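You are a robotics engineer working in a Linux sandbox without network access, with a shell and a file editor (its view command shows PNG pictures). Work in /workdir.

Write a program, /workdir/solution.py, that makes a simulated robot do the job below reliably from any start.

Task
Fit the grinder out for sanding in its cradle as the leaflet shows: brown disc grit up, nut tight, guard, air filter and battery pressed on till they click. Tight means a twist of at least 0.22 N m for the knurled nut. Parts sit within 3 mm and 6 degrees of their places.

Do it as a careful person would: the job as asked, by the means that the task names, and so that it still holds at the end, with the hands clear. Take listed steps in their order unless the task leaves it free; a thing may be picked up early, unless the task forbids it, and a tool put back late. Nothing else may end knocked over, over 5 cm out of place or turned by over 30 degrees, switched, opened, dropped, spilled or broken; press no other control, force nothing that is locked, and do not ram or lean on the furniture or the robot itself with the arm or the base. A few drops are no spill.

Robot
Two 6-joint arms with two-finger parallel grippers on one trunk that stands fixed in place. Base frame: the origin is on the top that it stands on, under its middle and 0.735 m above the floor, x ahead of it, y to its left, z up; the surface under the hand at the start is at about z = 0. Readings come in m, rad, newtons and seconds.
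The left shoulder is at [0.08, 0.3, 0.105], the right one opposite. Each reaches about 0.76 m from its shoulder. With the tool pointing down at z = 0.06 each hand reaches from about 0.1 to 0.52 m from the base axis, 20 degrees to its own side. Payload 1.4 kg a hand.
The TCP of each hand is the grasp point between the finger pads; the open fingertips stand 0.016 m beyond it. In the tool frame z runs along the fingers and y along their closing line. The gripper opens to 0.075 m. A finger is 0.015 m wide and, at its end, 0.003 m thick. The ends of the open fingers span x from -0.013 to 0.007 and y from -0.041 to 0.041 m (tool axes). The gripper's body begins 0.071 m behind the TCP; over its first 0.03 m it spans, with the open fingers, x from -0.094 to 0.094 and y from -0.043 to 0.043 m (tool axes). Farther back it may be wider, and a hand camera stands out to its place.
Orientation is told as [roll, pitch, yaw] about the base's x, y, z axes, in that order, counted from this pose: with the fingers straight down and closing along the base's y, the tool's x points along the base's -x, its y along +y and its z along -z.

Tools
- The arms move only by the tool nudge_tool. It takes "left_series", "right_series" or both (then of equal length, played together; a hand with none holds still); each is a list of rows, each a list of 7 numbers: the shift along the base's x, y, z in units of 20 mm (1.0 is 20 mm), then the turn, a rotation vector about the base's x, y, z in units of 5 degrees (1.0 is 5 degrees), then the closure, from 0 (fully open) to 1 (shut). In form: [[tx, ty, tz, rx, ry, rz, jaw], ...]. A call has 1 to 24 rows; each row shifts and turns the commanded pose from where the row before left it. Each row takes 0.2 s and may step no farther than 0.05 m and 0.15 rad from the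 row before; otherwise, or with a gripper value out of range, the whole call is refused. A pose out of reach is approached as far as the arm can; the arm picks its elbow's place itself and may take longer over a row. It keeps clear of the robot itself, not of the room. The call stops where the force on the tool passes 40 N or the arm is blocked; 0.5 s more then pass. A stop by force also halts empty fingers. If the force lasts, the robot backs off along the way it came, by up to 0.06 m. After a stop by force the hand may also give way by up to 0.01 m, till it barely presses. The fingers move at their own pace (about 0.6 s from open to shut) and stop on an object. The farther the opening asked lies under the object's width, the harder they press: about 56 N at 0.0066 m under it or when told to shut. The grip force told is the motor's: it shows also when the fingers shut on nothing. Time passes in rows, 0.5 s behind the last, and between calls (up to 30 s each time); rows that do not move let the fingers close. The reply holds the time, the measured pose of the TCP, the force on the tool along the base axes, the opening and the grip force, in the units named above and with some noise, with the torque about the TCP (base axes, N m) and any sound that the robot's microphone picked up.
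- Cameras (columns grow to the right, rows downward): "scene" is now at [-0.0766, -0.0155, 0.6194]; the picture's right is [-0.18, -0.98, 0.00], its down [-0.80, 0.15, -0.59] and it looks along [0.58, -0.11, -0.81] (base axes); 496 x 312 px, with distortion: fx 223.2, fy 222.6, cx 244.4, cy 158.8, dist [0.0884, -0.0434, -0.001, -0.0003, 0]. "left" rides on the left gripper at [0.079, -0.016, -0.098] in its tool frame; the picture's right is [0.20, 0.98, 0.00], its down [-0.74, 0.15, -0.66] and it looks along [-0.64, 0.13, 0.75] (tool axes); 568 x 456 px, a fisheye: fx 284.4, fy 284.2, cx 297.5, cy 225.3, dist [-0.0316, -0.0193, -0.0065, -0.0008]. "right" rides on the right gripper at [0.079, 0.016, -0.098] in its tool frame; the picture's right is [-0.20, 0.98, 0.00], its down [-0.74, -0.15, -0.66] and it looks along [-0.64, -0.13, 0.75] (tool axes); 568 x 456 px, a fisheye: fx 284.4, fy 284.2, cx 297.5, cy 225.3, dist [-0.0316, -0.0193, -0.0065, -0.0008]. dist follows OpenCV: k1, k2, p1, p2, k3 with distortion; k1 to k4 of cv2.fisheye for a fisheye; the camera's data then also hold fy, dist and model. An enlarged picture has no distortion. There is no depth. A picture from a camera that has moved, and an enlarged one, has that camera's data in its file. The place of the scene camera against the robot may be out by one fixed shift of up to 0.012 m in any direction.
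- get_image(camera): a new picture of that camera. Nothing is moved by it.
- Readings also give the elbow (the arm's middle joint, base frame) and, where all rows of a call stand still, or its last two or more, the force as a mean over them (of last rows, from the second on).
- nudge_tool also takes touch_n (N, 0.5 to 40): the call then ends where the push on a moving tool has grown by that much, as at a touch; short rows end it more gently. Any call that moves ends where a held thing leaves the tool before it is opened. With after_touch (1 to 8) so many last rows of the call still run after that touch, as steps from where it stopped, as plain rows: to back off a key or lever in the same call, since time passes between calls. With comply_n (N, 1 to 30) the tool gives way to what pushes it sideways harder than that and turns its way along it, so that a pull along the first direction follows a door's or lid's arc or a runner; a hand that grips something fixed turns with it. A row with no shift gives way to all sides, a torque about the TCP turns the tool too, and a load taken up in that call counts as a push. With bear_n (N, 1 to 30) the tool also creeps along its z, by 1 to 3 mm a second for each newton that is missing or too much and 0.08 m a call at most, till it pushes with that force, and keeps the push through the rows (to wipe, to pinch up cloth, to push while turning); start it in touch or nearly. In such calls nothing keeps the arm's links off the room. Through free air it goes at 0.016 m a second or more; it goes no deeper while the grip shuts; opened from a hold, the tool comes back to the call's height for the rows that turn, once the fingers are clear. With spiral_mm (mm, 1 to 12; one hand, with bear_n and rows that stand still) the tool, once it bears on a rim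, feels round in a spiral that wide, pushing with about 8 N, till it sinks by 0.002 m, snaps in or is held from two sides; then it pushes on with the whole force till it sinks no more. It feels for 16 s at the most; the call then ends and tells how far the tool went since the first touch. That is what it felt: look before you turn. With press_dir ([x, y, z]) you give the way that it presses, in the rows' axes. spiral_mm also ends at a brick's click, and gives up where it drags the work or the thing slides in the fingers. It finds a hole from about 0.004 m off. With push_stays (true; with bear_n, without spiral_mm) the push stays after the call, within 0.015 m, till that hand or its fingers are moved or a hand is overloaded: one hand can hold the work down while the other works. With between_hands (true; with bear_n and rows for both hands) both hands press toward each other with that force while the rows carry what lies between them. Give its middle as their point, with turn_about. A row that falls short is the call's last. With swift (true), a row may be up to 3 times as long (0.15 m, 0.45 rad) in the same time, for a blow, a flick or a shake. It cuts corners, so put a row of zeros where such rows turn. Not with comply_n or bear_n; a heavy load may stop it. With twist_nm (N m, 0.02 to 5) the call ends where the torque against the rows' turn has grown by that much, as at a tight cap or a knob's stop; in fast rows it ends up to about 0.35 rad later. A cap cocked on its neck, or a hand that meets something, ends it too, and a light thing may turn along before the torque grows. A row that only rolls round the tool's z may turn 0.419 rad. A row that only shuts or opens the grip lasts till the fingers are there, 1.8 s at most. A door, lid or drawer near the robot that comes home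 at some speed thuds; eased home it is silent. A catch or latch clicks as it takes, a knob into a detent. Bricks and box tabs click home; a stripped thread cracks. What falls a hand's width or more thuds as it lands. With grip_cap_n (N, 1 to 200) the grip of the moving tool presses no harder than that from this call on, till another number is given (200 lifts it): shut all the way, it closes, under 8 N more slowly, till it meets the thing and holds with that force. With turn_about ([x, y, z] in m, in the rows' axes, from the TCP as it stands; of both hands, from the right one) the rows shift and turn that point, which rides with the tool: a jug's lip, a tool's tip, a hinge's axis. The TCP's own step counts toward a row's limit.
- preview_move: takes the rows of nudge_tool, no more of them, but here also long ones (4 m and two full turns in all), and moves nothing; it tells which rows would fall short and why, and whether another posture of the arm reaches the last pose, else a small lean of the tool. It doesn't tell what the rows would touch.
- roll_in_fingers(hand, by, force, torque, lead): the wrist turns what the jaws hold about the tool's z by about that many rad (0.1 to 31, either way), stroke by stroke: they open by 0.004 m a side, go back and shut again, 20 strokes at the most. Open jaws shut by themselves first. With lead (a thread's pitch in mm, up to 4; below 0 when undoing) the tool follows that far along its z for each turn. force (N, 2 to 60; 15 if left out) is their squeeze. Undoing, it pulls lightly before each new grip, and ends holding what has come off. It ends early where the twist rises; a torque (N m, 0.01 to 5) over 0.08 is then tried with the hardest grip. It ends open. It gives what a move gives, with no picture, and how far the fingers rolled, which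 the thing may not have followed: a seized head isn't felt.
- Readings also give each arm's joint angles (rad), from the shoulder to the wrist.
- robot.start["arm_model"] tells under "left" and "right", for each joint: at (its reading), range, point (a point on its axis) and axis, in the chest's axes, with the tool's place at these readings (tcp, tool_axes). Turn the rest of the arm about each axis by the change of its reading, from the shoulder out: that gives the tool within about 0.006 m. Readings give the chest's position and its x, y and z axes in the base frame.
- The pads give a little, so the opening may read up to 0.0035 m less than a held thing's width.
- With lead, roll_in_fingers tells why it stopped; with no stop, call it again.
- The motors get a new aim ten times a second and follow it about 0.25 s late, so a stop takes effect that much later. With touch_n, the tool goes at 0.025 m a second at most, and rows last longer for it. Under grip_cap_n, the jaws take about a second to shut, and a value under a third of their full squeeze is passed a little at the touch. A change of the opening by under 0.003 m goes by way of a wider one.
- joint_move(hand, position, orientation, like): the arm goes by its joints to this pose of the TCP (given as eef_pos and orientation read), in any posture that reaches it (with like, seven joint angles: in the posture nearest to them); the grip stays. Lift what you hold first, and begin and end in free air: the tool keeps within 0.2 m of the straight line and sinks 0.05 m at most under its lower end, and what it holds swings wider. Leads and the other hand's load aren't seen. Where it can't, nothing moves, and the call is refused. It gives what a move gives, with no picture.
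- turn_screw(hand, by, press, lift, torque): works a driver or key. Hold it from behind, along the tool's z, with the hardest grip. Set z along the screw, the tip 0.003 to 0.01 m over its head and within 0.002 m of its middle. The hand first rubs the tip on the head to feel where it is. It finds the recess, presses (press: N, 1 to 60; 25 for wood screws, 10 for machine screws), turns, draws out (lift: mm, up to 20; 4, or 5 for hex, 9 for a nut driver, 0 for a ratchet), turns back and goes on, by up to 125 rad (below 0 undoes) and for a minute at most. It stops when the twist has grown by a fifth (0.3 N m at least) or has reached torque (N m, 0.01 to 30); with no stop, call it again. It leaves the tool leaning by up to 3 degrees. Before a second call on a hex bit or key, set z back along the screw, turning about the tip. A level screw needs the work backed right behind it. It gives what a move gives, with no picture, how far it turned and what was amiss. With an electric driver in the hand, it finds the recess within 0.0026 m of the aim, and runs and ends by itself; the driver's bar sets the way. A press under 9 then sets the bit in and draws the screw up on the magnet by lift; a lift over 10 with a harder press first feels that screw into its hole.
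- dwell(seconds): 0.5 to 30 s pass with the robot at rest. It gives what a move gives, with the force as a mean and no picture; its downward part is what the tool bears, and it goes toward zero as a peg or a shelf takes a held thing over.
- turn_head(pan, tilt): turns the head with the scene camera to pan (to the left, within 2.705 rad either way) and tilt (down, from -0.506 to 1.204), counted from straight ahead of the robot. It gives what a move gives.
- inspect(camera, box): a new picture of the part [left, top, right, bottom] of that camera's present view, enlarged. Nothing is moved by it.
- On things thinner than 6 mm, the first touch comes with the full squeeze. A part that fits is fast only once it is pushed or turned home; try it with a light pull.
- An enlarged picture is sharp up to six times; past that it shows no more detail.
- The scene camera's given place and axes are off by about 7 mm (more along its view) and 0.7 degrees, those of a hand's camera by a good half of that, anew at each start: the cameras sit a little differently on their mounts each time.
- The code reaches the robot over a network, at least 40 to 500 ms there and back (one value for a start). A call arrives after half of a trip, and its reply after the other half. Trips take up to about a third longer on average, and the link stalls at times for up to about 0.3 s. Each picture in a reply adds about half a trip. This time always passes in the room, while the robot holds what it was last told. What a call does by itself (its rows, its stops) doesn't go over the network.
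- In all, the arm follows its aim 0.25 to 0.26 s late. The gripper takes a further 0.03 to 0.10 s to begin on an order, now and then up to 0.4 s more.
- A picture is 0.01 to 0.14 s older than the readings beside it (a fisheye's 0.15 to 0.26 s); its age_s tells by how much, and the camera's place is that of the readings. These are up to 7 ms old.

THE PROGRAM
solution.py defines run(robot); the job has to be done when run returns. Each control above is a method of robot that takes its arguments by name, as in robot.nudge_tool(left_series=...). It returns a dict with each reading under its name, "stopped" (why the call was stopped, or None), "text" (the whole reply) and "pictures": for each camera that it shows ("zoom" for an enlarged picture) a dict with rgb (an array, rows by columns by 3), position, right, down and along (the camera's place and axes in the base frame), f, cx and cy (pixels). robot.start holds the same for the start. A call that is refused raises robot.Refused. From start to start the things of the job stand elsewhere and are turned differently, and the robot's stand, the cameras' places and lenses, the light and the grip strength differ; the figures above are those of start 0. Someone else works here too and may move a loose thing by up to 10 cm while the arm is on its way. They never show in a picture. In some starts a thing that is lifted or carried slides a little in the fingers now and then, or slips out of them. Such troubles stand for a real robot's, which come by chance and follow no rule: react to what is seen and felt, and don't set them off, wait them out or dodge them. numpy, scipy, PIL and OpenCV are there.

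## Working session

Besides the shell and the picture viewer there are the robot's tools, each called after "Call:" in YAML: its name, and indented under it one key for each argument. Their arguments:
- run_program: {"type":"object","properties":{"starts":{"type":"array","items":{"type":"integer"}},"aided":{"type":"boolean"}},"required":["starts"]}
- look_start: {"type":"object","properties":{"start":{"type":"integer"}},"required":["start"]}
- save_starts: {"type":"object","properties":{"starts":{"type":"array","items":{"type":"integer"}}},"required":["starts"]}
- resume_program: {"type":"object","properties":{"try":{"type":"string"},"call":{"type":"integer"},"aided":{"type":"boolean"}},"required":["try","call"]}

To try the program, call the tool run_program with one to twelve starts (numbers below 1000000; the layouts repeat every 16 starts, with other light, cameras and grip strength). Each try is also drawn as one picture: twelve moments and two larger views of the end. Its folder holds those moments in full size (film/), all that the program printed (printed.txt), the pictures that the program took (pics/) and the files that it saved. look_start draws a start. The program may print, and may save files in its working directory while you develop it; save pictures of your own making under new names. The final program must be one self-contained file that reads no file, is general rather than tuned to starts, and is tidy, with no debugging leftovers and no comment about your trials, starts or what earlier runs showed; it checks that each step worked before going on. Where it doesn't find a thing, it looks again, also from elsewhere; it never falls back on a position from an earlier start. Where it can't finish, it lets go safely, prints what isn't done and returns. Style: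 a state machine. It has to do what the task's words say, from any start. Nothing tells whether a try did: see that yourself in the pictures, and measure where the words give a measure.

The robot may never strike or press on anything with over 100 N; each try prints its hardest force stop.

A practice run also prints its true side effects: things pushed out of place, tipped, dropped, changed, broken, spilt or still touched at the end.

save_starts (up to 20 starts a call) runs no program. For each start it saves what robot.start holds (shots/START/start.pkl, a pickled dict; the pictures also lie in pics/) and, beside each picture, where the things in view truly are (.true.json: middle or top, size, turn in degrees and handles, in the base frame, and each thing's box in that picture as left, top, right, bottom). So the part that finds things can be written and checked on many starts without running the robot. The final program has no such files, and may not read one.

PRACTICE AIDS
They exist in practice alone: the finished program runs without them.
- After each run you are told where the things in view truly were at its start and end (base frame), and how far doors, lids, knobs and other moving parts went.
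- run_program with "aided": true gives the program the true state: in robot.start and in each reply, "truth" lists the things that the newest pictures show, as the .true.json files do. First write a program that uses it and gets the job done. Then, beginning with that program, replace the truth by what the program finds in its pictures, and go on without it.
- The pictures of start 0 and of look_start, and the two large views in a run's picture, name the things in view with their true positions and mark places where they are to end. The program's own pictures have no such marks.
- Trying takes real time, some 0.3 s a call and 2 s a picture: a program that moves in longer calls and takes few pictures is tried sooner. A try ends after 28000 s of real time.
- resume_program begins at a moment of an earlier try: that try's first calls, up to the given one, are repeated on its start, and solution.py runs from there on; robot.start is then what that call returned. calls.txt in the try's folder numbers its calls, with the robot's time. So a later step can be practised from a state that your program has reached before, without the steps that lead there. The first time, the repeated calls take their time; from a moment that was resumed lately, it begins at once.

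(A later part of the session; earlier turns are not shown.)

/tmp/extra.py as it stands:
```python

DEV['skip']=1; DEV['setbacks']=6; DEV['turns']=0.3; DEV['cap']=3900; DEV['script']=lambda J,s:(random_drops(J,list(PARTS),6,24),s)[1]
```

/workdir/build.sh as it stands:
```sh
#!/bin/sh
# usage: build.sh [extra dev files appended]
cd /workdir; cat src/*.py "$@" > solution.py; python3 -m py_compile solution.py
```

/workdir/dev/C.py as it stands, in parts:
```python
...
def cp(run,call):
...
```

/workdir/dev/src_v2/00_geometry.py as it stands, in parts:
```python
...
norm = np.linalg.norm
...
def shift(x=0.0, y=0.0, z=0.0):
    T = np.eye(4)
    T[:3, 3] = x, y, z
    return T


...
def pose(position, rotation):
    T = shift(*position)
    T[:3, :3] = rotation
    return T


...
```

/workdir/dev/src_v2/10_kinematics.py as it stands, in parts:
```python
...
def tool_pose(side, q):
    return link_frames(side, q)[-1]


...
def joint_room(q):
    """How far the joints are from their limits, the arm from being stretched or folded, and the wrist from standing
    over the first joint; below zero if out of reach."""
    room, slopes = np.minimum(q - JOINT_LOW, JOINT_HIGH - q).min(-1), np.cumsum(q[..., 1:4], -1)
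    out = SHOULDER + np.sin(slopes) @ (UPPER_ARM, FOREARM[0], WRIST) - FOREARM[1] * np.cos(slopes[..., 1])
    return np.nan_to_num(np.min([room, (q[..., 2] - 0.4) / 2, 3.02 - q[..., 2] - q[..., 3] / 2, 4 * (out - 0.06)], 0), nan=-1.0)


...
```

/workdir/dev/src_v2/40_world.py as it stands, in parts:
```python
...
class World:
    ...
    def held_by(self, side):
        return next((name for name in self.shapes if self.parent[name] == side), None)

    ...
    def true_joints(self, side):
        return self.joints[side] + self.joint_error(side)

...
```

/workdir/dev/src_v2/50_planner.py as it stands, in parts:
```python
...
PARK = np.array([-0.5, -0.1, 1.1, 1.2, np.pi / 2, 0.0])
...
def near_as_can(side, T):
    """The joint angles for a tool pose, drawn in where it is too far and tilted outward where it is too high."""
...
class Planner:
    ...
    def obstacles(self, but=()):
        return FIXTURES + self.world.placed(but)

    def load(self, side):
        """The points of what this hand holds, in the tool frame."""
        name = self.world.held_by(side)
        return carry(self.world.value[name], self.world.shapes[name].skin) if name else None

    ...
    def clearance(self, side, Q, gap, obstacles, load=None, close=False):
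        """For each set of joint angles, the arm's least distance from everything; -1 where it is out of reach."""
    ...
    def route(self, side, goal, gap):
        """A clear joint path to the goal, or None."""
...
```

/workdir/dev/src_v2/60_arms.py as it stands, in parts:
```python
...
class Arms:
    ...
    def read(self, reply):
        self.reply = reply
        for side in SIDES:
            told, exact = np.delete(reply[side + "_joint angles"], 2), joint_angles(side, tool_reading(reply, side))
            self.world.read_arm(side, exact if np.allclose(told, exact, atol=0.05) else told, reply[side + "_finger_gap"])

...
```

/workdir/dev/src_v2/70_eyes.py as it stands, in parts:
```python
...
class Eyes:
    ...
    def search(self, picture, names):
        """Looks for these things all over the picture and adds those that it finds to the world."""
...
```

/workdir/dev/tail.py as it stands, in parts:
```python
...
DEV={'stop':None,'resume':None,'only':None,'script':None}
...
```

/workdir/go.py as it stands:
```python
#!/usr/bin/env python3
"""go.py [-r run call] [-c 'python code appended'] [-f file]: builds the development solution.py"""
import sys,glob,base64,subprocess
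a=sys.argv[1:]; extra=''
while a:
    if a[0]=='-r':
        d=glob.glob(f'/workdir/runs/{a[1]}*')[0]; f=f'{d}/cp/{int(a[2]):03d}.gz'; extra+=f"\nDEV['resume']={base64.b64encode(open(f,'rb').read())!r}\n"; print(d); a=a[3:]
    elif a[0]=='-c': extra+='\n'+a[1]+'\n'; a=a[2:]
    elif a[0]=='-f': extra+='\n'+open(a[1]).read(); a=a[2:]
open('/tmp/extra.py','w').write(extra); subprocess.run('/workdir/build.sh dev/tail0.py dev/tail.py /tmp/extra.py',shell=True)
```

View /workdir/runs/040_start130/film.png

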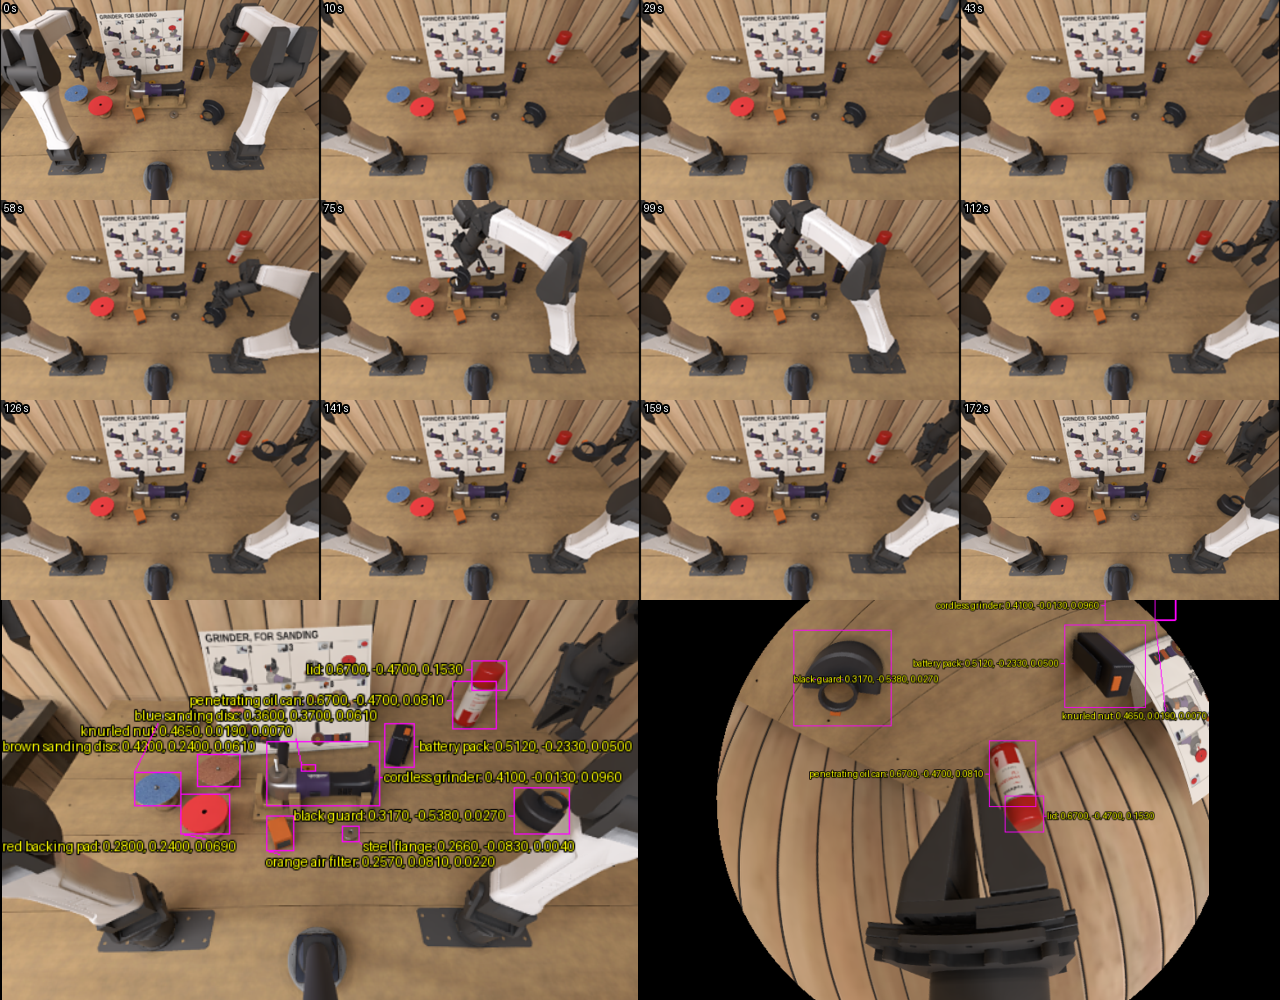

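```bash
cd /workdir; cat runs/040_start130/calls.txt | cut -c1-260 | sed -n 20,75p; ls runs/040_start130 runs/040_start130/pics | head -80; cat dev/tail0.py; cat dev/tail.py
```

```text
20 51.4 s get_image
21 54.3 s nudge_tool
22 58.1 s nudge_tool
23 59.0 s nudge_tool
24 61.9 s nudge_tool
25 62.0 s get_image
26 68.1 s nudge_tool
27 69.9 s nudge_tool
28 70.0 s inspect
29 70.6 s get_image
30 74.8 s nudge_tool
31 75.0 s get_image
32 75.5 s inspect
33 81.5 s nudge_tool
34 84.3 s nudge_tool
35 88.9 s nudge_tool
36 93.8 s nudge_tool
37 98.8 s nudge_tool
38 98.8 s get_image
39 99.6 s get_image
40 102.9 s nudge_tool
41 103.8 s joint_move
42 106.2 s nudge_tool
43 107.0 s joint_move
44 112.1 s nudge_tool
45 114.7 s nudge_tool
46 116.8 s nudge_tool
47 119.4 s nudge_tool
48 121.5 s nudge_tool
49 124.0 s nudge_tool
50 126.1 s nudge_tool
51 128.7 s nudge_tool
52 130.7 s nudge_tool
53 133.3 s nudge_tool
54 135.7 s nudge_tool
55 138.6 s nudge_tool
56 140.9 s nudge_tool
57 143.6 s nudge_tool
58 145.7 s nudge_tool
59 148.5 s nudge_tool
60 150.8 s nudge_tool
61 153.4 s nudge_tool
62 154.2 s joint_move
63 156.3 s nudge_tool
64 159.3 s nudge_tool
65 160.4 s nudge_tool
66 165.8 s nudge_tool
67 167.0 s nudge_tool
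68 169.4 s nudge_tool
69 172.4 s nudge_tool
runs/040_start130:
calls.txt
film
film.png
pics
printed.txt
solution.py

runs/040_start130/pics:
000_left.json
000_left.png
000_right.json
000_right.png
000_scene.json
000_scene.png
002_scene.json
002_scene.png
006_zoom.json
006_zoom.png
007_zoom.json
007_zoom.png
008_zoom.json
008_zoom.png
009_zoom.json
009_zoom.png
010_zoom.json
010_zoom.png
011_zoom.json
011_zoom.png
014_right.json
014_right.png
018_left.json
018_left.png
023_right.json
023_right.png
026_right.json
026_right.png
032_right.json
032_right.png
036_zoom.json
036_zoom.png
037_right.json
037_right.png
040_right.json
040_right.png
041_zoom.json
041_zoom.png
050_right.json
050_right.png
051_right.json
051_right.png

# ======================================= development harness =======================================
import pickle, time, os, sys, traceback
np.set_printoptions(precision=1, suppress=True, linewidth=200)
class Logged:
    def __init__(s, robot):
        s._r, s.log, s.start, s.Refused, s.n, s.truth = robot, [], robot.start, robot.Refused, 0, {}
        s._add('start', {}, robot.start)
    def _add(s, name, kw, r):
        d = {k: v for k, v in r.items()}
        d['pictures'] = {c: dict(p) for c, p in r.get('pictures', {}).items()}
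        s.log.append((name, kw, d))
        for t in r.get('truth') or []: s.truth[t['name']] = t
    def __getattr__(s, name):
        def call(**kw):
            r = getattr(s._r, name)(**kw); s.n += 1; s._add(name, kw, r)
            return r
        return call
    def save(s):
        pickle.dump(s.log, open('log.pkl', 'wb'))
TN={'guard':'black guard','flange':'steel flange','nut':'knurled nut','pad':'red backing pad','disc':'brown sanding disc','blue disc':'blue sanding disc','filter':'orange air filter','battery':'battery pack','grinder':'cordless grinder'}
DEV={'stop':None,'resume':None,'only':None,'script':None}
_J=[None,None]; _T0=time.time()
_LOG=open('dev.txt','w')
def say(*a): print(f"[{_J[1].n:3d} {time.time()-_T0:4.0f}s]",*a,flush=True,file=_LOG)
def _overlay(W,pic,name,q):
    if not hasattr(pic,'im'): pic.im=pic.rgb.copy(); pic.n=_J[1].n; pic.k=0
    T=W.relative(name,pic.camera+' camera')[0]
    u=pic.edges_of(W.shape(name),T,W.hider(W.eye(pic.camera),(name,),pic.camera))[0]
    for p in u: cv2.circle(pic.im,tuple(int(round(v*16)) for v in p),10,(0,255,0) if q>=FAIR_FIT else (255,0,255),-1,cv2.LINE_AA,4)
    pic.k+=1; cv2.putText(pic.im,f"{pic.n} {name} {q:.2f}",(3,13*pic.k),0,0.45,(255,255,0),1)
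    os.makedirs('ov',exist_ok=True); cv2.imwrite(f"ov/{pic.n:03d}.jpg",pic.im[...,::-1])
def _wrap_fit(m):
    f0=getattr(World,m)
    def f(W,pic,name,*a,**k):
        if W is not _J[0].world: return f0(W,pic,name,*a,**k)
        c=pic.camera+' camera'; before=W.relative(name,c)[0]; fit=f0(W,pic,name,*a,**k); d=to_twist(inverse(before)@W.relative(name,c)[0])
        say(f"    {m} {pic.camera} {name} q{fit.quality:.2f} n{fit.count} d",d[:3]*1000,d[3:]/DEG); _overlay(W,pic,name,fit.quality)
        return fit
    setattr(World,m,f)
for _m in('observe','track'): _wrap_fit(_m)
def status():
    J,R=_J; o=''
    if J.to_do and J.name in J.world.shapes and 'grinder' in J.world.shapes:
        T,H=J.world.relative(J.name,'grinder'); sd=np.sqrt(np.diag(H@J.world.covariance@H.T))
        if norm(J.off_seat()[:2])<0.03: o+=f" off {J.off_seat()*1000} sd {sd[:3]*1000} lean {lean_of(T)/DEG:.1f} yaw {yaw_of(T)/DEG:.1f}"
    if J.to_do:
        t=R.truth.get(TN[J.name])
        if t: o+=f" TRUE {np.array(t['centre'])*1000} z{t['foot_top_z'][0]*1000:.0f} tilt {t['tilt']} yaw {t['yaw']}"
    return o+f" gap {J.world.gap[J.side]*1000:.1f} F {np.array(J.arms.reply[J.side+'_force'])}"
def _wrap(cls,m,show):
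    f0=getattr(cls,m)
    def f(s,*a,**k):
        r=f0(s,*a,**k); show(s,a,k,r); return r
    f.__name__=m
    setattr(cls,m,f)
_wrap(Job,'look_at_seat',lambda s,a,k,r: say('  seat',status()))
_wrap(Job,'verify',lambda s,a,k,r: say('  verified'))
def _played(s,a,k,r):
    txt=[l for l in s.reply['text'].split('\n') if not l.startswith(('left_','right_','clock','chest','head','left joints','right joints','stops so far'))]
    if r or txt: say('  PLAY',r,txt)
_wrap(Arms,'play',_played)
def checkpoint(state):
    J,R=_J; W=J.world; os.makedirs('cp',exist_ok=True)
    takes={s:dict(vars(t),grip=vars(t.grip)) for s,t in J.takes.items()}
    d=dict(state=state,world={k:v for k,v in vars(W).items() if k!='shapes'},shapes=list(W.shapes),gr=(W.shapes['grinder'].samples,W.shapes['grinder'].solids) if 'grinder' in W.shapes else None,leaf=W.shapes['leaflet'].high[1]*2000 if 'leaflet' in W.shapes else 0,
      arms={k:v for k,v in vars(J.arms).items() if k not in('robot','world','reply')},unseen=J.eyes.unseen,lens={c:dict(rgb=np.zeros_like(p.rgb),f=p.focal[0],fy=p.focal[1],cx=p.centre[0],cy=p.centre[1],model=p.model,dist=p.dist) for c,p in J.eyes.lens.items()},
      job={k:v for k,v in vars(J).items() if k not in('world','arms','eyes','planner','chooser','takes','tried')},takes=takes,n=R.n,truth=R.truth)
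    import gzip; pickle.dump(d,gzip.open(f'cp/{R.n:03d}.gz','wb'))
def restore(blob):
    import gzip,base64
    J,R=_J; d=pickle.loads(gzip.decompress(base64.b64decode(blob))); W=J.world; W.__dict__.update(d['world'])
    W.shapes={n:KINDS[n].shape if n in KINDS else cradle_shape() if n=='cradle' else leaflet_shape(d['leaf']) if n=='leaflet' else stand_shape() for n in d['shapes'] if 'lump' not in n}
    if d.get('gr'): g=Shape(); g.samples,g.solids=d['gr']; g.patches=KINDS['grinder'].shape.patches; W.shapes['grinder']=g.finish()
    J.arms.__dict__.update(d['arms']); J.eyes.unseen=d['unseen']; J.eyes.lens={c:Picture(c,p) for c,p in d['lens'].items()}
    J.__dict__.update(d['job']); R.n=d['n']; R.truth=d['truth']
    J.takes={s:Take(**dict(t,grip=Grip(**t['grip']))) for s,t in d.get('takes',{J.side:d.get('take')}).items() if t}
    return d['state']
def run(robot):
    R=Logged(robot); 
    if DEV['resume']:
        class A0: start=dict(robot.start)
        if 'left_eef_pos' not in robot.start: R.start=dict({s+k:v for s in SIDES for k,v in(('_eef_pos',[.4,0,.1]),('_orientation',[0,0,0]),('_finger_gap',0.07),('_force',[0,0,0]),('_joint angles',[0,0.4,0,1.3,1.4,1.5,0]))},text='')
    J=Job(R); _J[:]=J,R
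    if DEV['only']: J.to_do=list(DEV['only'])
    state=getattr(J,restore(DEV['resume'])) if DEV['resume'] else J.survey
    try:
        if DEV['script']: state=DEV['script'](J,state)
        while state:
            checkpoint(state.__name__)
            say('==',state.__name__,J.to_do[:1],J.side,status() if J.to_do else '')
            if DEV['stop'] and DEV['stop'](J,state.__name__): break
            try: state=state()
            except Setback as e: say('SETBACK',e); state=J.recover(e)
    except Exception: say('Traceback',traceback.format_exc()); raise
    finally: R.save()
_wrap(Job,'is_on_seat',lambda s,a,k,r: say('  on_seat',a,r,status()))
_wrap(Job,'twist',lambda s,a,k,r: say(f"  twist {r:.2f} raw {s.arms.reply[s.side+'_wrist_torque'][2]:.2f} hand",(inverse(s.world.pose('grinder'))@s.world.pose(s.side)@inverse(s.take.grip.tool))[:3,3]*1000,status()))
_wrap(Job,'close_in',lambda s,a,k,r: say('  take',s.side,'direct' if s.take.direct else 'shift',f'{s.take.score:.2f} miss',(inverse(s.take.tool(s.world.pose(s.name)))@s.world.pose(s.side))[:3,3]*1000))
_wrap(Arms,'settle',lambda s,a,k,r: say('  settle miss',(s.world.pose(a[0])-a[1])[:3,3]*1000))
def _lost(J,s):
    if not J.to_do: return s!='finish'
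    if J.setbacks>=DEV.get("setbacks",99): J.setbacks=MOST_SETBACKS
    J.nf=getattr(J,'nf',0)+1 if s=='take_stock' and J.name not in J.world.shapes else getattr(J,'nf',0) if s=='find' else 0
    return J.nf>3 or time.time()-_T0>DEV.get('cap',3000)
DEV['stop']=_lost
def _gave(J):
    say('GIVE UP',J.name)
    if J.holder in SIDES or 'skip' not in DEV: return _g0(J)
    J.to_do.pop(0); J.tried=[]; J.shifts=J.setbacks=0; J.handled=False; return J.find if J.to_do else J.finish
_g0=Job.give_up; _gave.__name__='give_up'; Job.give_up=_gave
def _screw(J):
    if J.turns>DEV.get('turns',99): J.let_go(); J.to_do.pop(0); J.tried=[]; J.shifts=J.setbacks=0; J.handled=False; return J.find
    return _s0(J)
_s0=Job.screw; _screw.__name__='screw'; Job.screw=_screw
_wrap(Arms,'renew_aim',lambda s,a,k,r: 'joint_move'==_J[1].log[-1][0] and say('  renewed',_J[1].log[-1][1],s.reply['text'].split('\n')[-1],s.reply[a[0]+'_eef_pos'],s.reply[a[0]+'_orientation']))
_oa=World.observe_all
def _observe_all(W,pic,names):
    c=pic.camera+' camera'; before=W.eye(pic.camera); r=_oa(W,pic,names); d=to_twist(inverse(before)@W.eye(pic.camera))
    if W is _J[0].world:
        qs=[W.copy().fit(pic,n)[0] for n in names]; say(f"    about {pic.camera} {r}",' '.join(f"{n}:{q.quality:.2f}/{q.count}" for n,q in zip(names,qs)),'d',d[:3]*1000,d[3:]/DEG)
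        for n,q in zip(names,qs): _overlay(W,pic,n,q.quality)
    return r
World.observe_all=_observe_all
# forced drops: DEV['drop']={part: rows after the grasp}
_play1=Arms.play
def _play(s,side,aims,openings=None,**o):
    J=_J[0]; D=DEV.get('drop') or {}
    if J.to_do and J.name in D and J.holder==side and len(aims)>1 and 'fell' not in o:
        k=D[J.name]
        if k>=len(aims): D[J.name]-=len(aims)
        else:
            del D[J.name]; aims=list(aims)[:k+2]; wide=min(J.world.gap[side]+0.03,FULL_GAP)
            _play1(s,side,aims,[0.0]*(len(aims)-2)+[wide]*2); _play1(s,side,[s.aim[side]]*3,FULL_GAP); _play1(s,side,[s.aim[side]],0.0)
            say('DROPPED',J.name,J.world.pose(side)[:3,3]*1000); return 'the held thing left the tool'
    return _play1(s,side,aims,openings,**o)
Arms.play=_play
def random_drops(J,parts,low=7,high=26):
    r=np.random.default_rng(int(J.arms.robot.start['pictures']['scene']['rgb'].sum())); DEV['drop']={p:int(r.integers(low,high)) for p in parts}; say('drops',DEV['drop'])
_f0=Arms.follow
def _follow(s,side,points,pace=BRISK,*a,**k):
    try: return _f0(s,side,points,pace,*a,**k)
    finally:
        if np.isfinite(points).all():
            m=norm((s.world.pose(side)-tool_pose(side,np.array(points)[-1]))[:3,3])*1000
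            if m>10: say(f"  MISS {m:.0f} pace {pace} free {k.get('free',True)} held {s.world.held_by(side)} F {norm(s.reply[side+'_force']):.0f}")
Arms.follow=_follow
_wrap(Job,'is_threaded',lambda s,a,k,r: say('  threaded',r))
```

```bash
cd /workdir; python3 - <<'E'
import cv2,numpy as np
fs=['036_zoom','037_right','040_right','041_zoom','050_right','051_right']
ims=[cv2.resize(cv2.imread(f'runs/040_start130/pics/{f}.png'),(568,456)) for f in fs]
cv2.imwrite('/tmp/a.png',np.vstack([np.hstack(ims[:3]),np.hstack(ims[3:])]))
E
ls runs/040_start130/pics | tail -12; ls runs/040_start130/film
```

```text
036_zoom.json
036_zoom.png
037_right.json
037_right.png
040_right.json
040_right.png
041_zoom.json
041_zoom.png
050_right.json
050_right.png
051_right.json
051_right.png
00_0s.png
01_10s.png
02_29s.png
03_43s.png
04_58s.png
05_75s.png
06_99s.png
07_112s.png
08_126s.png
09_141s.png
10_159s.png
11_172s.png
```

View /tmp/a.png

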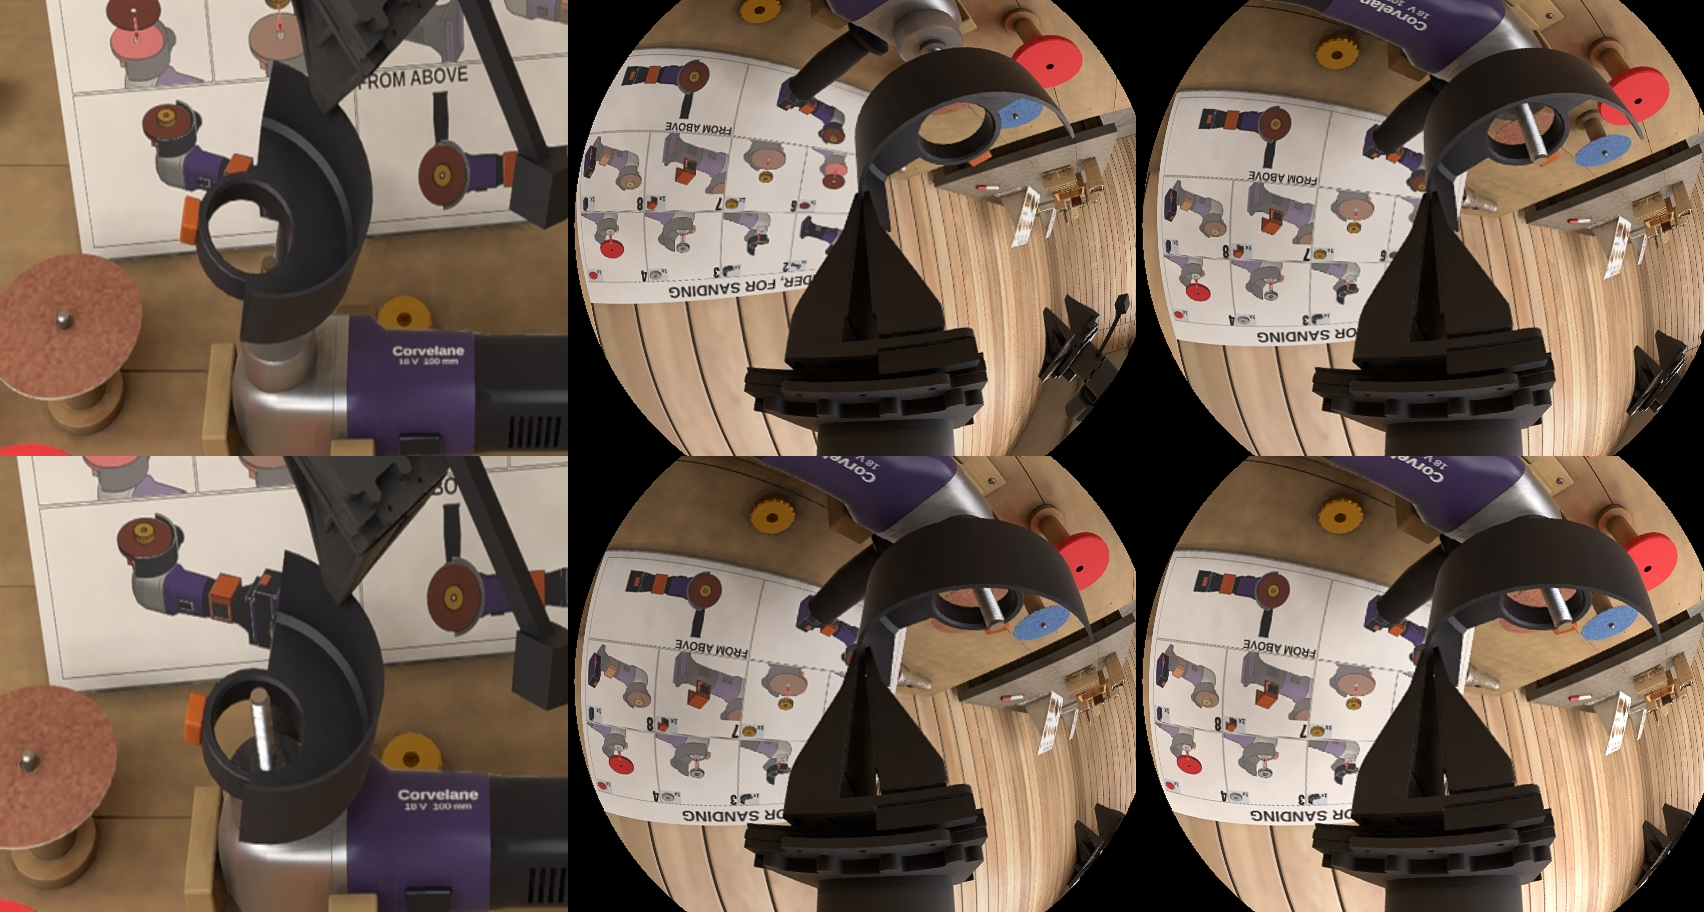

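```bash
cd /workdir; ./go.py -c "DEV['only']=['guard']; DEV['setbacks']=3"
```

```text
(no output)
```

Call:
run_program:
  starts: [130]
  aided: true

```text
start 130: the program ran to its end; ended at 113 s after 50 calls; force stops 0; side effects: none; picture: runs/041_start130/film.png
truly, at the start (base frame, m): steel flange middle [0.266, -0.083, 0.004], turned -161.0 degrees; red backing pad middle [0.28, 0.24, 0.069], turned -90.0 degrees; brown sanding disc middle [0.42, 0.24, 0.061], turned -90.0 degrees; black guard middle [0.259, -0.251, 0.027], turned -76.0 degrees; knurled nut middle [0.465, 0.019, 0.007], turned 35.0 degrees; orange air filter middle [0.257, 0.081, 0.022], turned 110.0 degrees; battery pack middle [0.512, -0.233, 0.05], turned 68.0 degrees; blue sanding disc middle [0.36, 0.37, 0.061], turned -90.0 degrees; cordless grinder middle [0.411, -0.006, 0.096], turned -90.0 degrees; torch middle [0.67, 0.44, 0.022], turned -102.0 degrees; lid middle [0.67, -0.47, 0.153], turned -80.0 degrees; penetrating oil can middle [0.67, -0.47, 0.081], turned -80.0 degrees; leaflet middle [0.636, 0.059, 0.133], turned -85.0 degrees
truly, at the end (base frame, m): steel flange middle [0.266, -0.083, 0.004], turned -161.0 degrees; red backing pad middle [0.28, 0.24, 0.069], turned -90.0 degrees; brown sanding disc middle [0.42, 0.24, 0.061], turned -90.0 degrees; black guard middle [0.36, 0.079, 0.132], turned -90.0 degrees; knurled nut middle [0.465, 0.019, 0.007], turned 35.0 degrees; orange air filter middle [0.257, 0.081, 0.022], turned 110.0 degrees; battery pack middle [0.512, -0.233, 0.05], turned 68.0 degrees; blue sanding disc middle [0.36, 0.37, 0.061], turned -90.0 degrees; lid middle [0.67, -0.47, 0.153], turned -80.0 degrees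; penetrating oil can middle [0.67, -0.47, 0.081], turned -80.0 degrees
The grinder is fitted out for sanding.
```

```bash
cd /workdir; cut -c1-230 runs/041_start130/dev.txt | sed -n '/== approach/,$p' | head -70
```

```text
[ 15   38s] == approach ['guard'] left  TRUE [ 259. -251.   27.] z0 tilt 0 yaw -76.0 gap 75.0 F [ 0.5 -0.5  2.9]
[ 18   51s]     about right True grinder:0.62/520 cradle:0.68/404 pad:0.68/95 battery:0.74/249 guard:0.74/189 filter:0.78/145 flange:0.79/110 d [-1.9  0.2  1.1] [-0.7 -1.2  0.3]
[ 18   51s]     track right guard q0.73 n189 d [-0.1 -0.   0.1] [ 0.   0.  -0.1]
[ 18   51s] == close_in ['guard'] right  TRUE [ 259. -251.   27.] z0 tilt 0 yaw -76.0 gap 23.7 F [ 4.5 -2.7  2.1]
[ 20   55s]     track right guard q0.78 n159 d [ 0.8 -1.1 -0.1] [-0.3 -0.  -0.3]
[ 21   56s]   settle miss [ 0.4 -0.2 -0.8]
[ 22   59s]   take right direct 1.00 miss [1.  1.3 1.9]
[ 22   59s] == grasp ['guard'] right  TRUE [ 259. -251.   27.] z0 tilt 0 yaw -76.0 gap 23.7 F [-0.2 -1.9  2.8]
[ 23   60s] == lift ['guard'] right  TRUE [ 259. -253.   28.] z-2 tilt 2 yaw -74.0 gap 3.1 F [ 0.8 -1.2  2.2]
[ 25   65s]     track right guard q0.78 n93 d [  0.7   0.2 -12.3] [-0.4 -1.6 -2.2]
[ 25   65s] == carry ['guard'] right  TRUE [ 255. -248.   64.] z35 tilt 2 yaw -78.0 gap 1.3 F [ 0.4 -0.3 -5.2]
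[ 28   76s]     track scene grinder q0.77 n289 d [ 0.1 -0.1  0.1] [0.  0.1 0. ]
[ 28   77s]     track scene guard q0.78 n207 d [-0.5 -2.  -2.8] [-0.8 -0.7  0.4]
[ 29   79s]     track right grinder q0.69 n115 d [-1.   0.4 -0.2] [-0.2  0.1 -0.5]
[ 29   79s]     track right guard q0.79 n93 d [-0.2  0.1 -0.2] [ 0.   0.2 -0.2]
[ 29   79s]   seat  off [ 0.9 -3.1 78.5] sd [0.3 0.3 0.3] lean 1.2 yaw 0.7 TRUE [356.  77. 210.] z181 tilt 2 yaw -89.0 gap 1.3 F [-4.  -5.1 -6. ]
[ 29   79s] == align ['guard'] right  off [ 0.9 -3.1 78.5] sd [0.3 0.3 0.3] lean 1.2 yaw 0.7 TRUE [356.  77. 210.] z181 tilt 2 yaw -89.0 gap 1.3 F [-4.  -5.1 -6. ]
[ 33   97s]     track right grinder q0.82 n75 d [1.3 3.6 1.7] [ 0.2  0.1 -0.5]
[ 33   97s]     track right guard q0.75 n93 d [ 0.2 -0.3  0.1] [-0.3 -0.1 -0.2]
[ 34   98s]     track scene grinder q0.73 n146 d [ 0. -0. -0.] [0. 0. 0.]
[ 34   98s]     track scene guard q0.80 n203 d [-0.1 -0.1 -0.4] [ 0.1 -0.1  0.2]
[ 34   98s]   seat  off [ 1.3 -2.6 29.4] sd [0.2 0.3 0.3] lean 1.2 yaw 0.5 TRUE [357.  77. 161.] z133 tilt 1 yaw -89.0 gap 1.3 F [6.6 6.5 4. ]
[ 35  102s]   settle miss [-0.4  0.1 -0. ]
[ 36  106s]   settle miss [-0.3 -0.3 -0.3]
[ 37  107s]     track right grinder q0.76 n95 d [-0.6  1.2  0.7] [ 0.1  0.1 -0.1]
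[ 37  108s]     track right guard q0.73 n92 d [ 0.  -0.1  0.1] [-0.1  0.  -0.1]
[ 37  108s]   seat  off [ 0.8 -1.4 20.8] sd [0.3 0.3 0.3] lean 0.2 yaw 0.2 TRUE [359.  78. 152.] z125 tilt 0 yaw -89.0 gap 1.3 F [5.6 7.2 2.3]
[ 37  108s] == insert ['guard'] right  off [ 0.8 -1.4 20.8] sd [0.3 0.3 0.3] lean 0.2 yaw 0.2 TRUE [359.  78. 152.] z125 tilt 0 yaw -89.0 gap 1.3 F [5.6 7.2 2.3]
[ 39  113s]     track right grinder q0.79 n106 d [1.4 0.8 0.7] [ 0.  -0.  -0.2]
[ 39  114s]     track right guard q0.77 n92 d [ 0.  -0.2  0.1] [-0.1  0.  -0. ]
[ 40  114s]     track scene grinder q0.70 n154 d [-0.  -0.1  0. ] [0. 0. 0.]
[ 40  115s]     track scene guard q0.77 n189 d [ 0.6 -0.1  0.4] [-0.1  0.   0.1]
[ 40  115s]   seat  off [0.2 0.5 9.2] sd [0.1 0.2 0.2] lean 0.3 yaw -0.1 TRUE [360.  78. 141.] z114 tilt 0 yaw -90.0 gap 1.3 F [6.3 5.8 2.2]
[ 42  120s]     track right grinder q0.71 n113 d [-0.8 -1.3  0.7] [0.1 0.  0.2]
[ 42  120s]     track right guard q0.76 n93 d [-0. -0.  0.] [-0.   0.1 -0.1]
[ 43  122s]     track scene grinder q0.68 n194 d [-0. -0. -0.] [0. 0. 0.]
[ 43  122s]     track scene guard q0.74 n190 d [0.2 0.1 0.5] [-0.1  0.1  0. ]
[ 43  122s]   seat  off [-0.1  0.4  1.3] sd [0.1 0.2 0.2] lean 0.5 yaw -0.4 TRUE [360.  78. 133.] z106 tilt 0 yaw -90.0 gap 1.3 F [6.7 6.4 2.5]
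[ 43  122s] == press ['guard'] right  off [-0.1  0.4  1.3] sd [0.1 0.2 0.2] lean 0.5 yaw -0.4 TRUE [360.  78. 133.] z106 tilt 0 yaw -90.0 gap 1.3 F [6.7 6.4 2.5]
[ 45  126s]   PLAY None ['heard: snap']
[ 46  129s] == release ['guard'] right  off [0.  2.1 0. ] sd [0.9 1.1 0.9] lean 0.8 yaw -0.5 TRUE [360.  79. 132.] z105 tilt 0 yaw -90.0 gap 1.3 F [ 1.6  1.8 -2.7]
[ 48  133s] == verify ['guard'] right  off [0.  2.1 0. ] sd [0.9 1.1 0.9] lean 0.8 yaw -0.5 TRUE [360.  79. 132.] z105 tilt 0 yaw -90.0 gap 15.4 F [-0.2  1.3 -4. ]
[ 50  139s]     track scene grinder q0.70 n196 d [-0. -0. -0.] [0. 0. 0.]
[ 50  139s]     track scene guard q0.77 n198 d [-0.2 -0.   0.1] [-0.2 -0.1 -0.3]
[ 50  139s]   on_seat ('scene', 0.1049) True  off [-0.2 -0.   0.1] sd [0.2 0.5 0.5] lean 0.2 yaw -0.3 TRUE [360.  79. 132.] z105 tilt 0 yaw -90.0 gap 15.4 F [ 1.   0.1 -3.8]
[ 50  139s]   verified
[ 50  139s] == go_on ['guard'] right  TRUE [360.  79. 132.] z105 tilt 0 yaw -90.0 gap 15.4 F [ 1.   0.1 -3.8]
[ 50  139s] == finish [] right 
```

```bash
cd /workdir; cat dev/C.py | head -40; python3 - <<'E'
import re,glob,numpy as np,gzip,pickle,collections
np.set_printoptions(precision=1,suppress=True,linewidth=200)
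M=collections.defaultdict(list)
for f in glob.glob('runs/03[5-8]*/dev.txt'):
    k=0;st=''
    for l in open(f):
        if '] ==' in l: st=l.split('==')[1].split()[0]; k=0
        m=re.search(r'settle miss \[(.*)\]',l)
        if m:
            v=np.array(m.group(1).split(),float); M[st,min(k,3)].append(np.linalg.norm(v)); k+=1
        elif 'track' in l: pass
for k in sorted(M): a=np.array(M[k]); print(k,len(a),np.percentile(a,[50,90,99,100]))
S=[]
for f in glob.glob('runs/038*/cp/*.gz')[::3]:
    d=pickle.load(gzip.open(f)); S+= [d['arms']['sag'][s]*1000 for s in ('left','right')]
S=np.array(S); print(np.percentile(S,[0,1,10,50,90,99,100],axis=0))
E
```

```text
exec(open('/workdir/dev/D.py').read())
import gzip
class _FakeRobot:
    start=dict({s+k:v for s in SIDES for k,v in(('_eef_pos',[.4,0.3*SIDES[s],.1]),('_orientation',[0,0,0]),('_finger_gap',0.07),('_force',[0,0,0]),('_joint angles',[0,0.4,0,1.3,1.4,1.5,0]))},text='')
def cp(run,call):
    f=(glob.glob(f'/workdir/runs/{run}/cp/{call:03d}.gz')+glob.glob(f'/workdir/runs/{run}*/cp/{call:03d}.gz'))[0]; d=pickle.load(gzip.open(f))
    J=Job(_FakeRobot()); W=J.world; W.__dict__.update(d['world'])
    W.shapes={n:KINDS[n].shape if n in KINDS else cradle_shape() if n=='cradle' else leaflet_shape(d['leaf']) if n=='leaflet' else stand_shape() for n in d['shapes']}
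    if d.get('gr'): g=Shape(); g.samples,g.solids=d['gr']; g.patches=KINDS['grinder'].shape.patches; W.shapes['grinder']=g.finish()
    J.arms.__dict__.update(d['arms']); J.eyes.unseen=d['unseen']; J.eyes.lens={c:Picture(c,p) for c,p in d['lens'].items()}
    J.__dict__.update(d['job']); J.truth=d['truth']
    J.takes={s:Take(**dict(t,grip=Grip(**t['grip']))) for s,t in d.get('takes',{J.side:d.get('take')}).items() if t}
    return J
('align', 0) 233 [1.6 3.4 6.2 9.5]
('align', 1) 162 [1.1 2.2 3.4 3.8]
('align', 2) 85 [1.2 2.4 3.4 4.7]
('align', 3) 40 [1.4 2.3 3.3 3.3]
('close_in', 0) 379 [1.3 2.6 5.3 7.3]
('close_in', 1) 81 [1.7 3.6 4.5 4.8]
('close_in', 2) 34 [2.2 3.9 6.  6. ]
('reach_nut', 0) 89 [2.2 3.5 4.6 5.9]
('reach_nut', 1) 52 [1.  1.8 3.1 3.5]
('reach_nut', 2) 4 [1.1 2.5 3.  3. ]
[[-12.9 -31.9 -50.8 -50.4 -46.1 -31.6]
 [-12.9 -23.8 -29.4 -28.7 -38.8 -16.4]
 [ -5.9 -13.2 -14.8 -12.1  -7.8  -9. ]
 [  0.2  -3.6  -1.1  -1.1  -1.   -0.2]
 [  5.4   5.8  12.6  11.    6.2  11. ]
 [ 12.6  14.1  21.1  28.1  10.4  24. ]
 [ 18.9  24.   33.9  50.7  19.9  30.7]]
```

```bash
cd /workdir; cat > /tmp/t.py <<'E'
exec(open('/workdir/dev/C.py').read())
np.set_printoptions(precision=2,suppress=True,linewidth=200)
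for run,call in (('039_start106',174),('039_start113',622)):
    J=cp(run,call); W=J.world; s=J.side; P=J.planner
    q=W.true_joints(s); T=W.pose(s)
    print(run,s,'q',q,'tcp',T[:3,3]*1000,'z',T[:3,2],'held',W.held_by(s),'gap',W.gap[s],'room',joint_room(q))
    ob=P.obstacles(); ld=P.load(s)
    print(' clr',P.clearance(s,q[None],W.gap[s],ob,ld), 'route park',P.route(s,PARK,W.gap[s]) is not None)
    for by in (0.01,0.03,0.06,0.1,0.15,0.2):
        qq=near_as_can(s,shift(z=by)@T); print('  up',by,qq,joint_room(qq),P.clearance(s,qq[None],W.gap[s],ob,ld),tool_pose(s,qq)[:3,3]*1000)
    for n in W.shapes: print('   ',n,W.pose(n)[:3,3]*1000)
E
python3 /tmp/t.py; grep -n "SETBACK\|== " runs/039_start106/dev.txt | sed -n '/\[17[0-9]/,+8p' | cut -c1-200 | head -20; cat src/10_kinematics.py
```

```text
039_start106 left q [ 1.36  0.16  2.07  1.36  1.85 -0.51] tcp [157.27 159.21  73.82] z [ 0.18  0.46 -0.87] held flange gap 0.0369 room 0.1781740575029953
 clr [0.01] route park False
  up 0.01 [ 1.36  0.14  2.05  1.4   1.85 -0.51] 0.13768794550008123 [0.01] [157.27 159.21  83.82]
  up 0.03 [ 1.38  0.04  2.04  1.42  1.88 -0.47] 0.11243677775776084 [0.] [157.27 159.21 103.82]
  up 0.06 [ 1.43 -0.13  2.03  1.44  1.95 -0.39] 0.09824160605633625 [-0.] [157.27 159.21 133.82]
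  up 0.1 [ 1.54 -0.34  2.02  1.44  2.09 -0.26] 0.09258892964752108 [-0.02] [157.27 159.21 173.82]
  up 0.15 [ 1.36  0.09  1.54  1.45  1.85 -0.51] 0.09000000000000008 [0.01] [180.16  52.03 182.83]
  up 0.2 [ 1.36  0.15  1.27  1.45  1.85 -0.51] 0.09000000000000008 [0.01] [190.52   3.57 233.07]
    leaflet [564.   0.   0.]
    grinder [361.82 187.23   0.45]
    cradle [361.56 188.1    0.11]
    pad [282.7  338.29  59.92]
    pad stand [282.72 338.11  -0.08]
    blue disc [363.55 468.35  59.99]
    blue disc stand [363.5  468.47  -0.01]
    disc [422.19 337.63  59.78]
    disc stand [422.85 337.74  -0.22]
    battery [ 432.54 -127.32   -0.05]
    filter [263.27 -90.49  -0.06]
    nut [453.7  195.94  -0.04]
    flange [158.15 158.85  52.29]
039_start113 left q [ 2.15 -0.56  1.65  1.42  1.86  0.35] tcp [ -8.34 132.74 279.31] z [-0.07 -0.63 -0.77] held None gap 0.0749 room 0.11855521347408904
 clr [0.03] route park False
  up 0.01 [ 2.16 -0.58  1.63  1.4   1.88  0.35] 0.13149468434502154 [0.03] [ -8.34 132.74 289.31]
  up 0.03 [ 2.18 -0.57  1.55  1.42  1.9   0.36] 0.11215784052404287 [0.03] [ -8.34 132.74 309.31]
  up 0.06 [ 2.22 -0.57  1.46  1.42  1.95  0.37] 0.09593331516205855 [0.03] [ -8.34 132.74 339.31]
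  up 0.1 [ 2.3  -0.58  1.36  1.39  2.04  0.38] 0.017586979119606827 [-1.] [ -8.34 132.74 379.31]
  up 0.15 [ 2.42 -0.54  1.19  1.39  2.17  0.39] -0.047102297015225586 [-1.] [ -8.34 132.74 429.31]
  up 0.2 [ 2.59 -0.49  1.01  1.36  2.36  0.38] -0.09557849420266207 [-1.] [ -8.34 132.74 479.31]
    leaflet [550.79  85.16   0.  ]
    grinder [360.04  92.15   0.6 ]
    cradle [359.81  92.99  -0.59]
    pad stand [278.25 242.26  -0.  ]
    blue disc [356.89 373.33  60.34]
    blue disc stand [356.58 373.52   0.34]
    disc stand [418.09 243.62  -0.5 ]
    battery [ 446.46 -329.49   26.04]
70:[ 92  700s] == approach ['guard'] right  TRUE [178.  28.  27.] z0 tilt 0 yaw -99.0 gap 17.2 F [-1.1  0.2 -3.3]
73:[ 97  739s] == close_in ['guard'] left  TRUE [178.  28.  27.] z0 tilt 0 yaw -99.0 gap 24.4 F [ 2.2 -2.3  2.2]
77:[101  754s] == grasp ['guard'] left  TRUE [178.  28.  27.] z0 tilt 0 yaw -99.0 gap 24.4 F [1.6 0.1 3.5]
78:[102  756s] == lift ['guard'] left  TRUE [178.  32.  27.] z0 tilt 0 yaw -94.0 gap 2.4 F [-0.3  1.2  2.4]
80:[104  764s] == carry ['guard'] left  TRUE [175.  37.  74.] z45 tilt 2 yaw -95.0 gap 2.4 F [ 1.9 -0.2 -4. ]
86:[108  786s] == align ['guard'] left  off [ 1.  -0.5 86.6] sd [0.3 0.3 0.3] lean 0.9 yaw 0.1 TRUE [359. 177. 217.] z189 tilt 1 yaw -90.0 gap 2.4 F [-3.7 -1.6 -6.2]
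96:[114  817s] == insert ['guard'] left  off [ 1.2  0.4 21.4] sd [0.3 0.2 0.2] lean 0.1 yaw 0.4 TRUE [361. 177. 153.] z125 tilt 0 yaw -90.0 gap 2.4 F [ 2.5 -1.1  1.7]
107:[120  844s] == press ['guard'] left  off [0.2 0.4 1.8] sd [0.2 0.2 0.2] lean 0.0 yaw -0.1 TRUE [360. 178. 133.] z105 tilt 1 yaw -90.0 gap 2.4 F [ 4.3 -0.5  3. ]
109:[122  851s] == release ['guard'] left  off [0.2 0.2 0.6] sd [0.5 0.6 0.6] lean 0.3 yaw 0.2 TRUE [360. 179. 132.] z104 tilt 0 yaw -90.0 gap 2.4 F [ 1.5 -2.4  1.6]
149:[171 1103s] == grasp ['flange'] left  TRUE [155. 168.   4.] z0 tilt 0 yaw -149.0 gap 53.9 F [-0.6 -1.7  8.1]
150:[172 1105s] == lift ['flange'] left  TRUE [155. 169.   4.] z0 tilt 0 yaw -149.0 gap 36.9 F [-0.3  0.7  6. ]
152:[174 1114s] == carry ['flange'] left  TRUE [156. 163.  58.] z54 tilt 1 yaw -150.0 gap 36.9 F [-0.6 -0.2 -3.5]
153:[174 1121s] SETBACK no clear way was found
154:[174 1122s] == take_stock ['flange'] left  TRUE [156. 163.  58.] z54 tilt 1 yaw -150.0 gap 36.9 F [-0.6 -0.2 -3.5]
156:[176 1129s] == carry ['flange'] left  TRUE [156. 163.  78.] z73 tilt 1 yaw -150.0 gap 36.9 F [-0.3  0.1 -4.3]
157:[176 1139s] SETBACK no clear way was found
158:[176 1139s] == take_stock ['flange'] left  TRUE [156. 163.  78.] z73 tilt 1 yaw -150.0 gap 36.9 F [-0.3  0.1 -4.3]
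160:[178 1146s] == carry ['flange'] left  TRUE [156. 164.  96.] z89 tilt 9 yaw -150.0 gap 36.9 F [ 1.9 -4.   0.5]
161:[178 1156s] SETBACK no clear way was found
162:[178 1156s] == take_stock ['flange'] left  TRUE [156. 164.  96.] z89 tilt 9 yaw -150.0 gap 36.9 F [ 1.9 -4.   0.5]
# ---------------------------------------------------------------------------------------------------------------------
# The arms' kinematics
# ---------------------------------------------------------------------------------------------------------------------

SIDES = {"left": 1.0, "right": -1.0}
JOINT_LOW = np.array([-2.58309, -1.53589, 0.03491, -1.53589, 0.03491, -2.05949])
JOINT_HIGH = np.array([3.01942, 2.05949, 3.05433, 1.53589, 3.10669, 2.05949])
SHOULDER, UPPER_ARM, FOREARM, WRIST = 0.02, 0.264, (0.245, 0.06), 0.074
ROLL_TO_TOOL = shift(0.1663, 0, -0.044) @ turn(1, np.pi / 2)
FINGERS_DOWN = np.diag([-1.0, 1.0, -1.0, 1.0])
FULL_GAP = 0.075


def base_of(side):
    return np.array([0.06, 0.3 * SIDES[side], 0.105])


def link_frames(side, q):
    """The frames of the six links and of the tool, for one set of joint angles or an array of sets."""
    s, q = SIDES[side], np.moveaxis(np.asarray(q), -1, 0)
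    steps = (shift(*base_of(side)) @ turn(2, -s * q[0]), shift(x=SHOULDER) @ turn(1, q[1]),
             shift(z=UPPER_ARM) @ turn(1, q[2] - np.pi / 2), shift(x=FOREARM[0], z=FOREARM[1]) @ turn(1, q[3]),
             shift(x=WRIST) @ turn(2, s * (q[4] - np.pi / 2)), turn(0, -s * q[5]), ROLL_TO_TOOL)
    frames = [steps[0]]
    for step in steps[1:]:
        frames.append(frames[-1] @ step)
    return frames


def tool_pose(side, q):
    return link_frames(side, q)[-1]


def joint_twists(side, q):
    """Each joint's twist about the base frame's origin, as columns."""
    s = SIDES[side]
    columns = []
    for frame, axis in zip(link_frames(side, q), (-s * EZ, EY, EY, EY, s * EZ, -s * EX)):
        axis = frame[:3, :3] @ axis
        columns.append(np.r_[np.cross(frame[:3, 3], axis), axis])
    return np.array(columns).T


def joint_angles(side, T):
    """The joint angles for one tool pose or an array of them, elbow up; NaN where it is out of reach."""
    s, F = SIDES[side], T @ inverse(ROLL_TO_TOOL)
    w = F[..., :3, 3] - base_of(side)
    swing = np.arctan2(w[..., 1], w[..., 0])
    G = turn(2, -swing) @ F
    bend = np.arcsin(np.clip(G[..., 1, 0], -1, 1))
    pitch = wrap(np.arctan2(-G[..., 2, 0], G[..., 0, 0]) - np.pi / 2) + np.pi / 2
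    H = turn(2, -bend) @ turn(1, -pitch) @ G
    out = np.hypot(w[..., 0], w[..., 1]) - SHOULDER - WRIST * np.cos(pitch)
    up = w[..., 2] + WRIST * np.sin(pitch)
    forearm = np.hypot(*FOREARM)
    cosine = (out ** 2 + up ** 2 - UPPER_ARM ** 2 - forearm ** 2) / (2 * UPPER_ARM * forearm)
    elbow = np.arccos(np.where(np.abs(cosine) <= 1, cosine, np.nan))
    q2 = np.arctan2(out, up) - np.arctan2(forearm * np.sin(elbow), UPPER_ARM + forearm * np.cos(elbow))
    q3 = elbow + np.arctan2(FOREARM[1], FOREARM[0])
    return np.stack([-s * swing, q2, q3, pitch + np.pi / 2 - q2 - q3, s * bend + np.pi / 2,
                     -s * np.arctan2(H[..., 2, 1], H[..., 1, 1])], -1)


def joint_room(q):
    """How far the joints are from their limits, the arm from being stretched or folded, and the wrist from standing
    over the first joint; below zero if out of reach."""
    room, slopes = np.minimum(q - JOINT_LOW, JOINT_HIGH - q).min(-1), np.cumsum(q[..., 1:4], -1)
    out = SHOULDER + np.sin(slopes) @ (UPPER_ARM, FOREARM[0], WRIST) - FOREARM[1] * np.cos(slopes[..., 1])
    return np.nan_to_num(np.min([room, (q[..., 2] - 0.4) / 2, 3.02 - q[..., 2] - q[..., 3] / 2, 4 * (out - 0.06)], 0), nan=-1.0)


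def pointing(heading, tilt, roll=0.0):
    """The tool's turn with its fingers tilted from straight down toward a heading."""
    return turn(2, heading) @ turn(1, -tilt) @ FINGERS_DOWN @ turn(2, roll)


def tool_reading(reply, side):
    turned = Rotation.from_euler("xyz", reply[side + "_orientation"]).as_matrix()
    return pose(reply[side + "_eef_pos"], turned) @ FINGERS_DOWN
```

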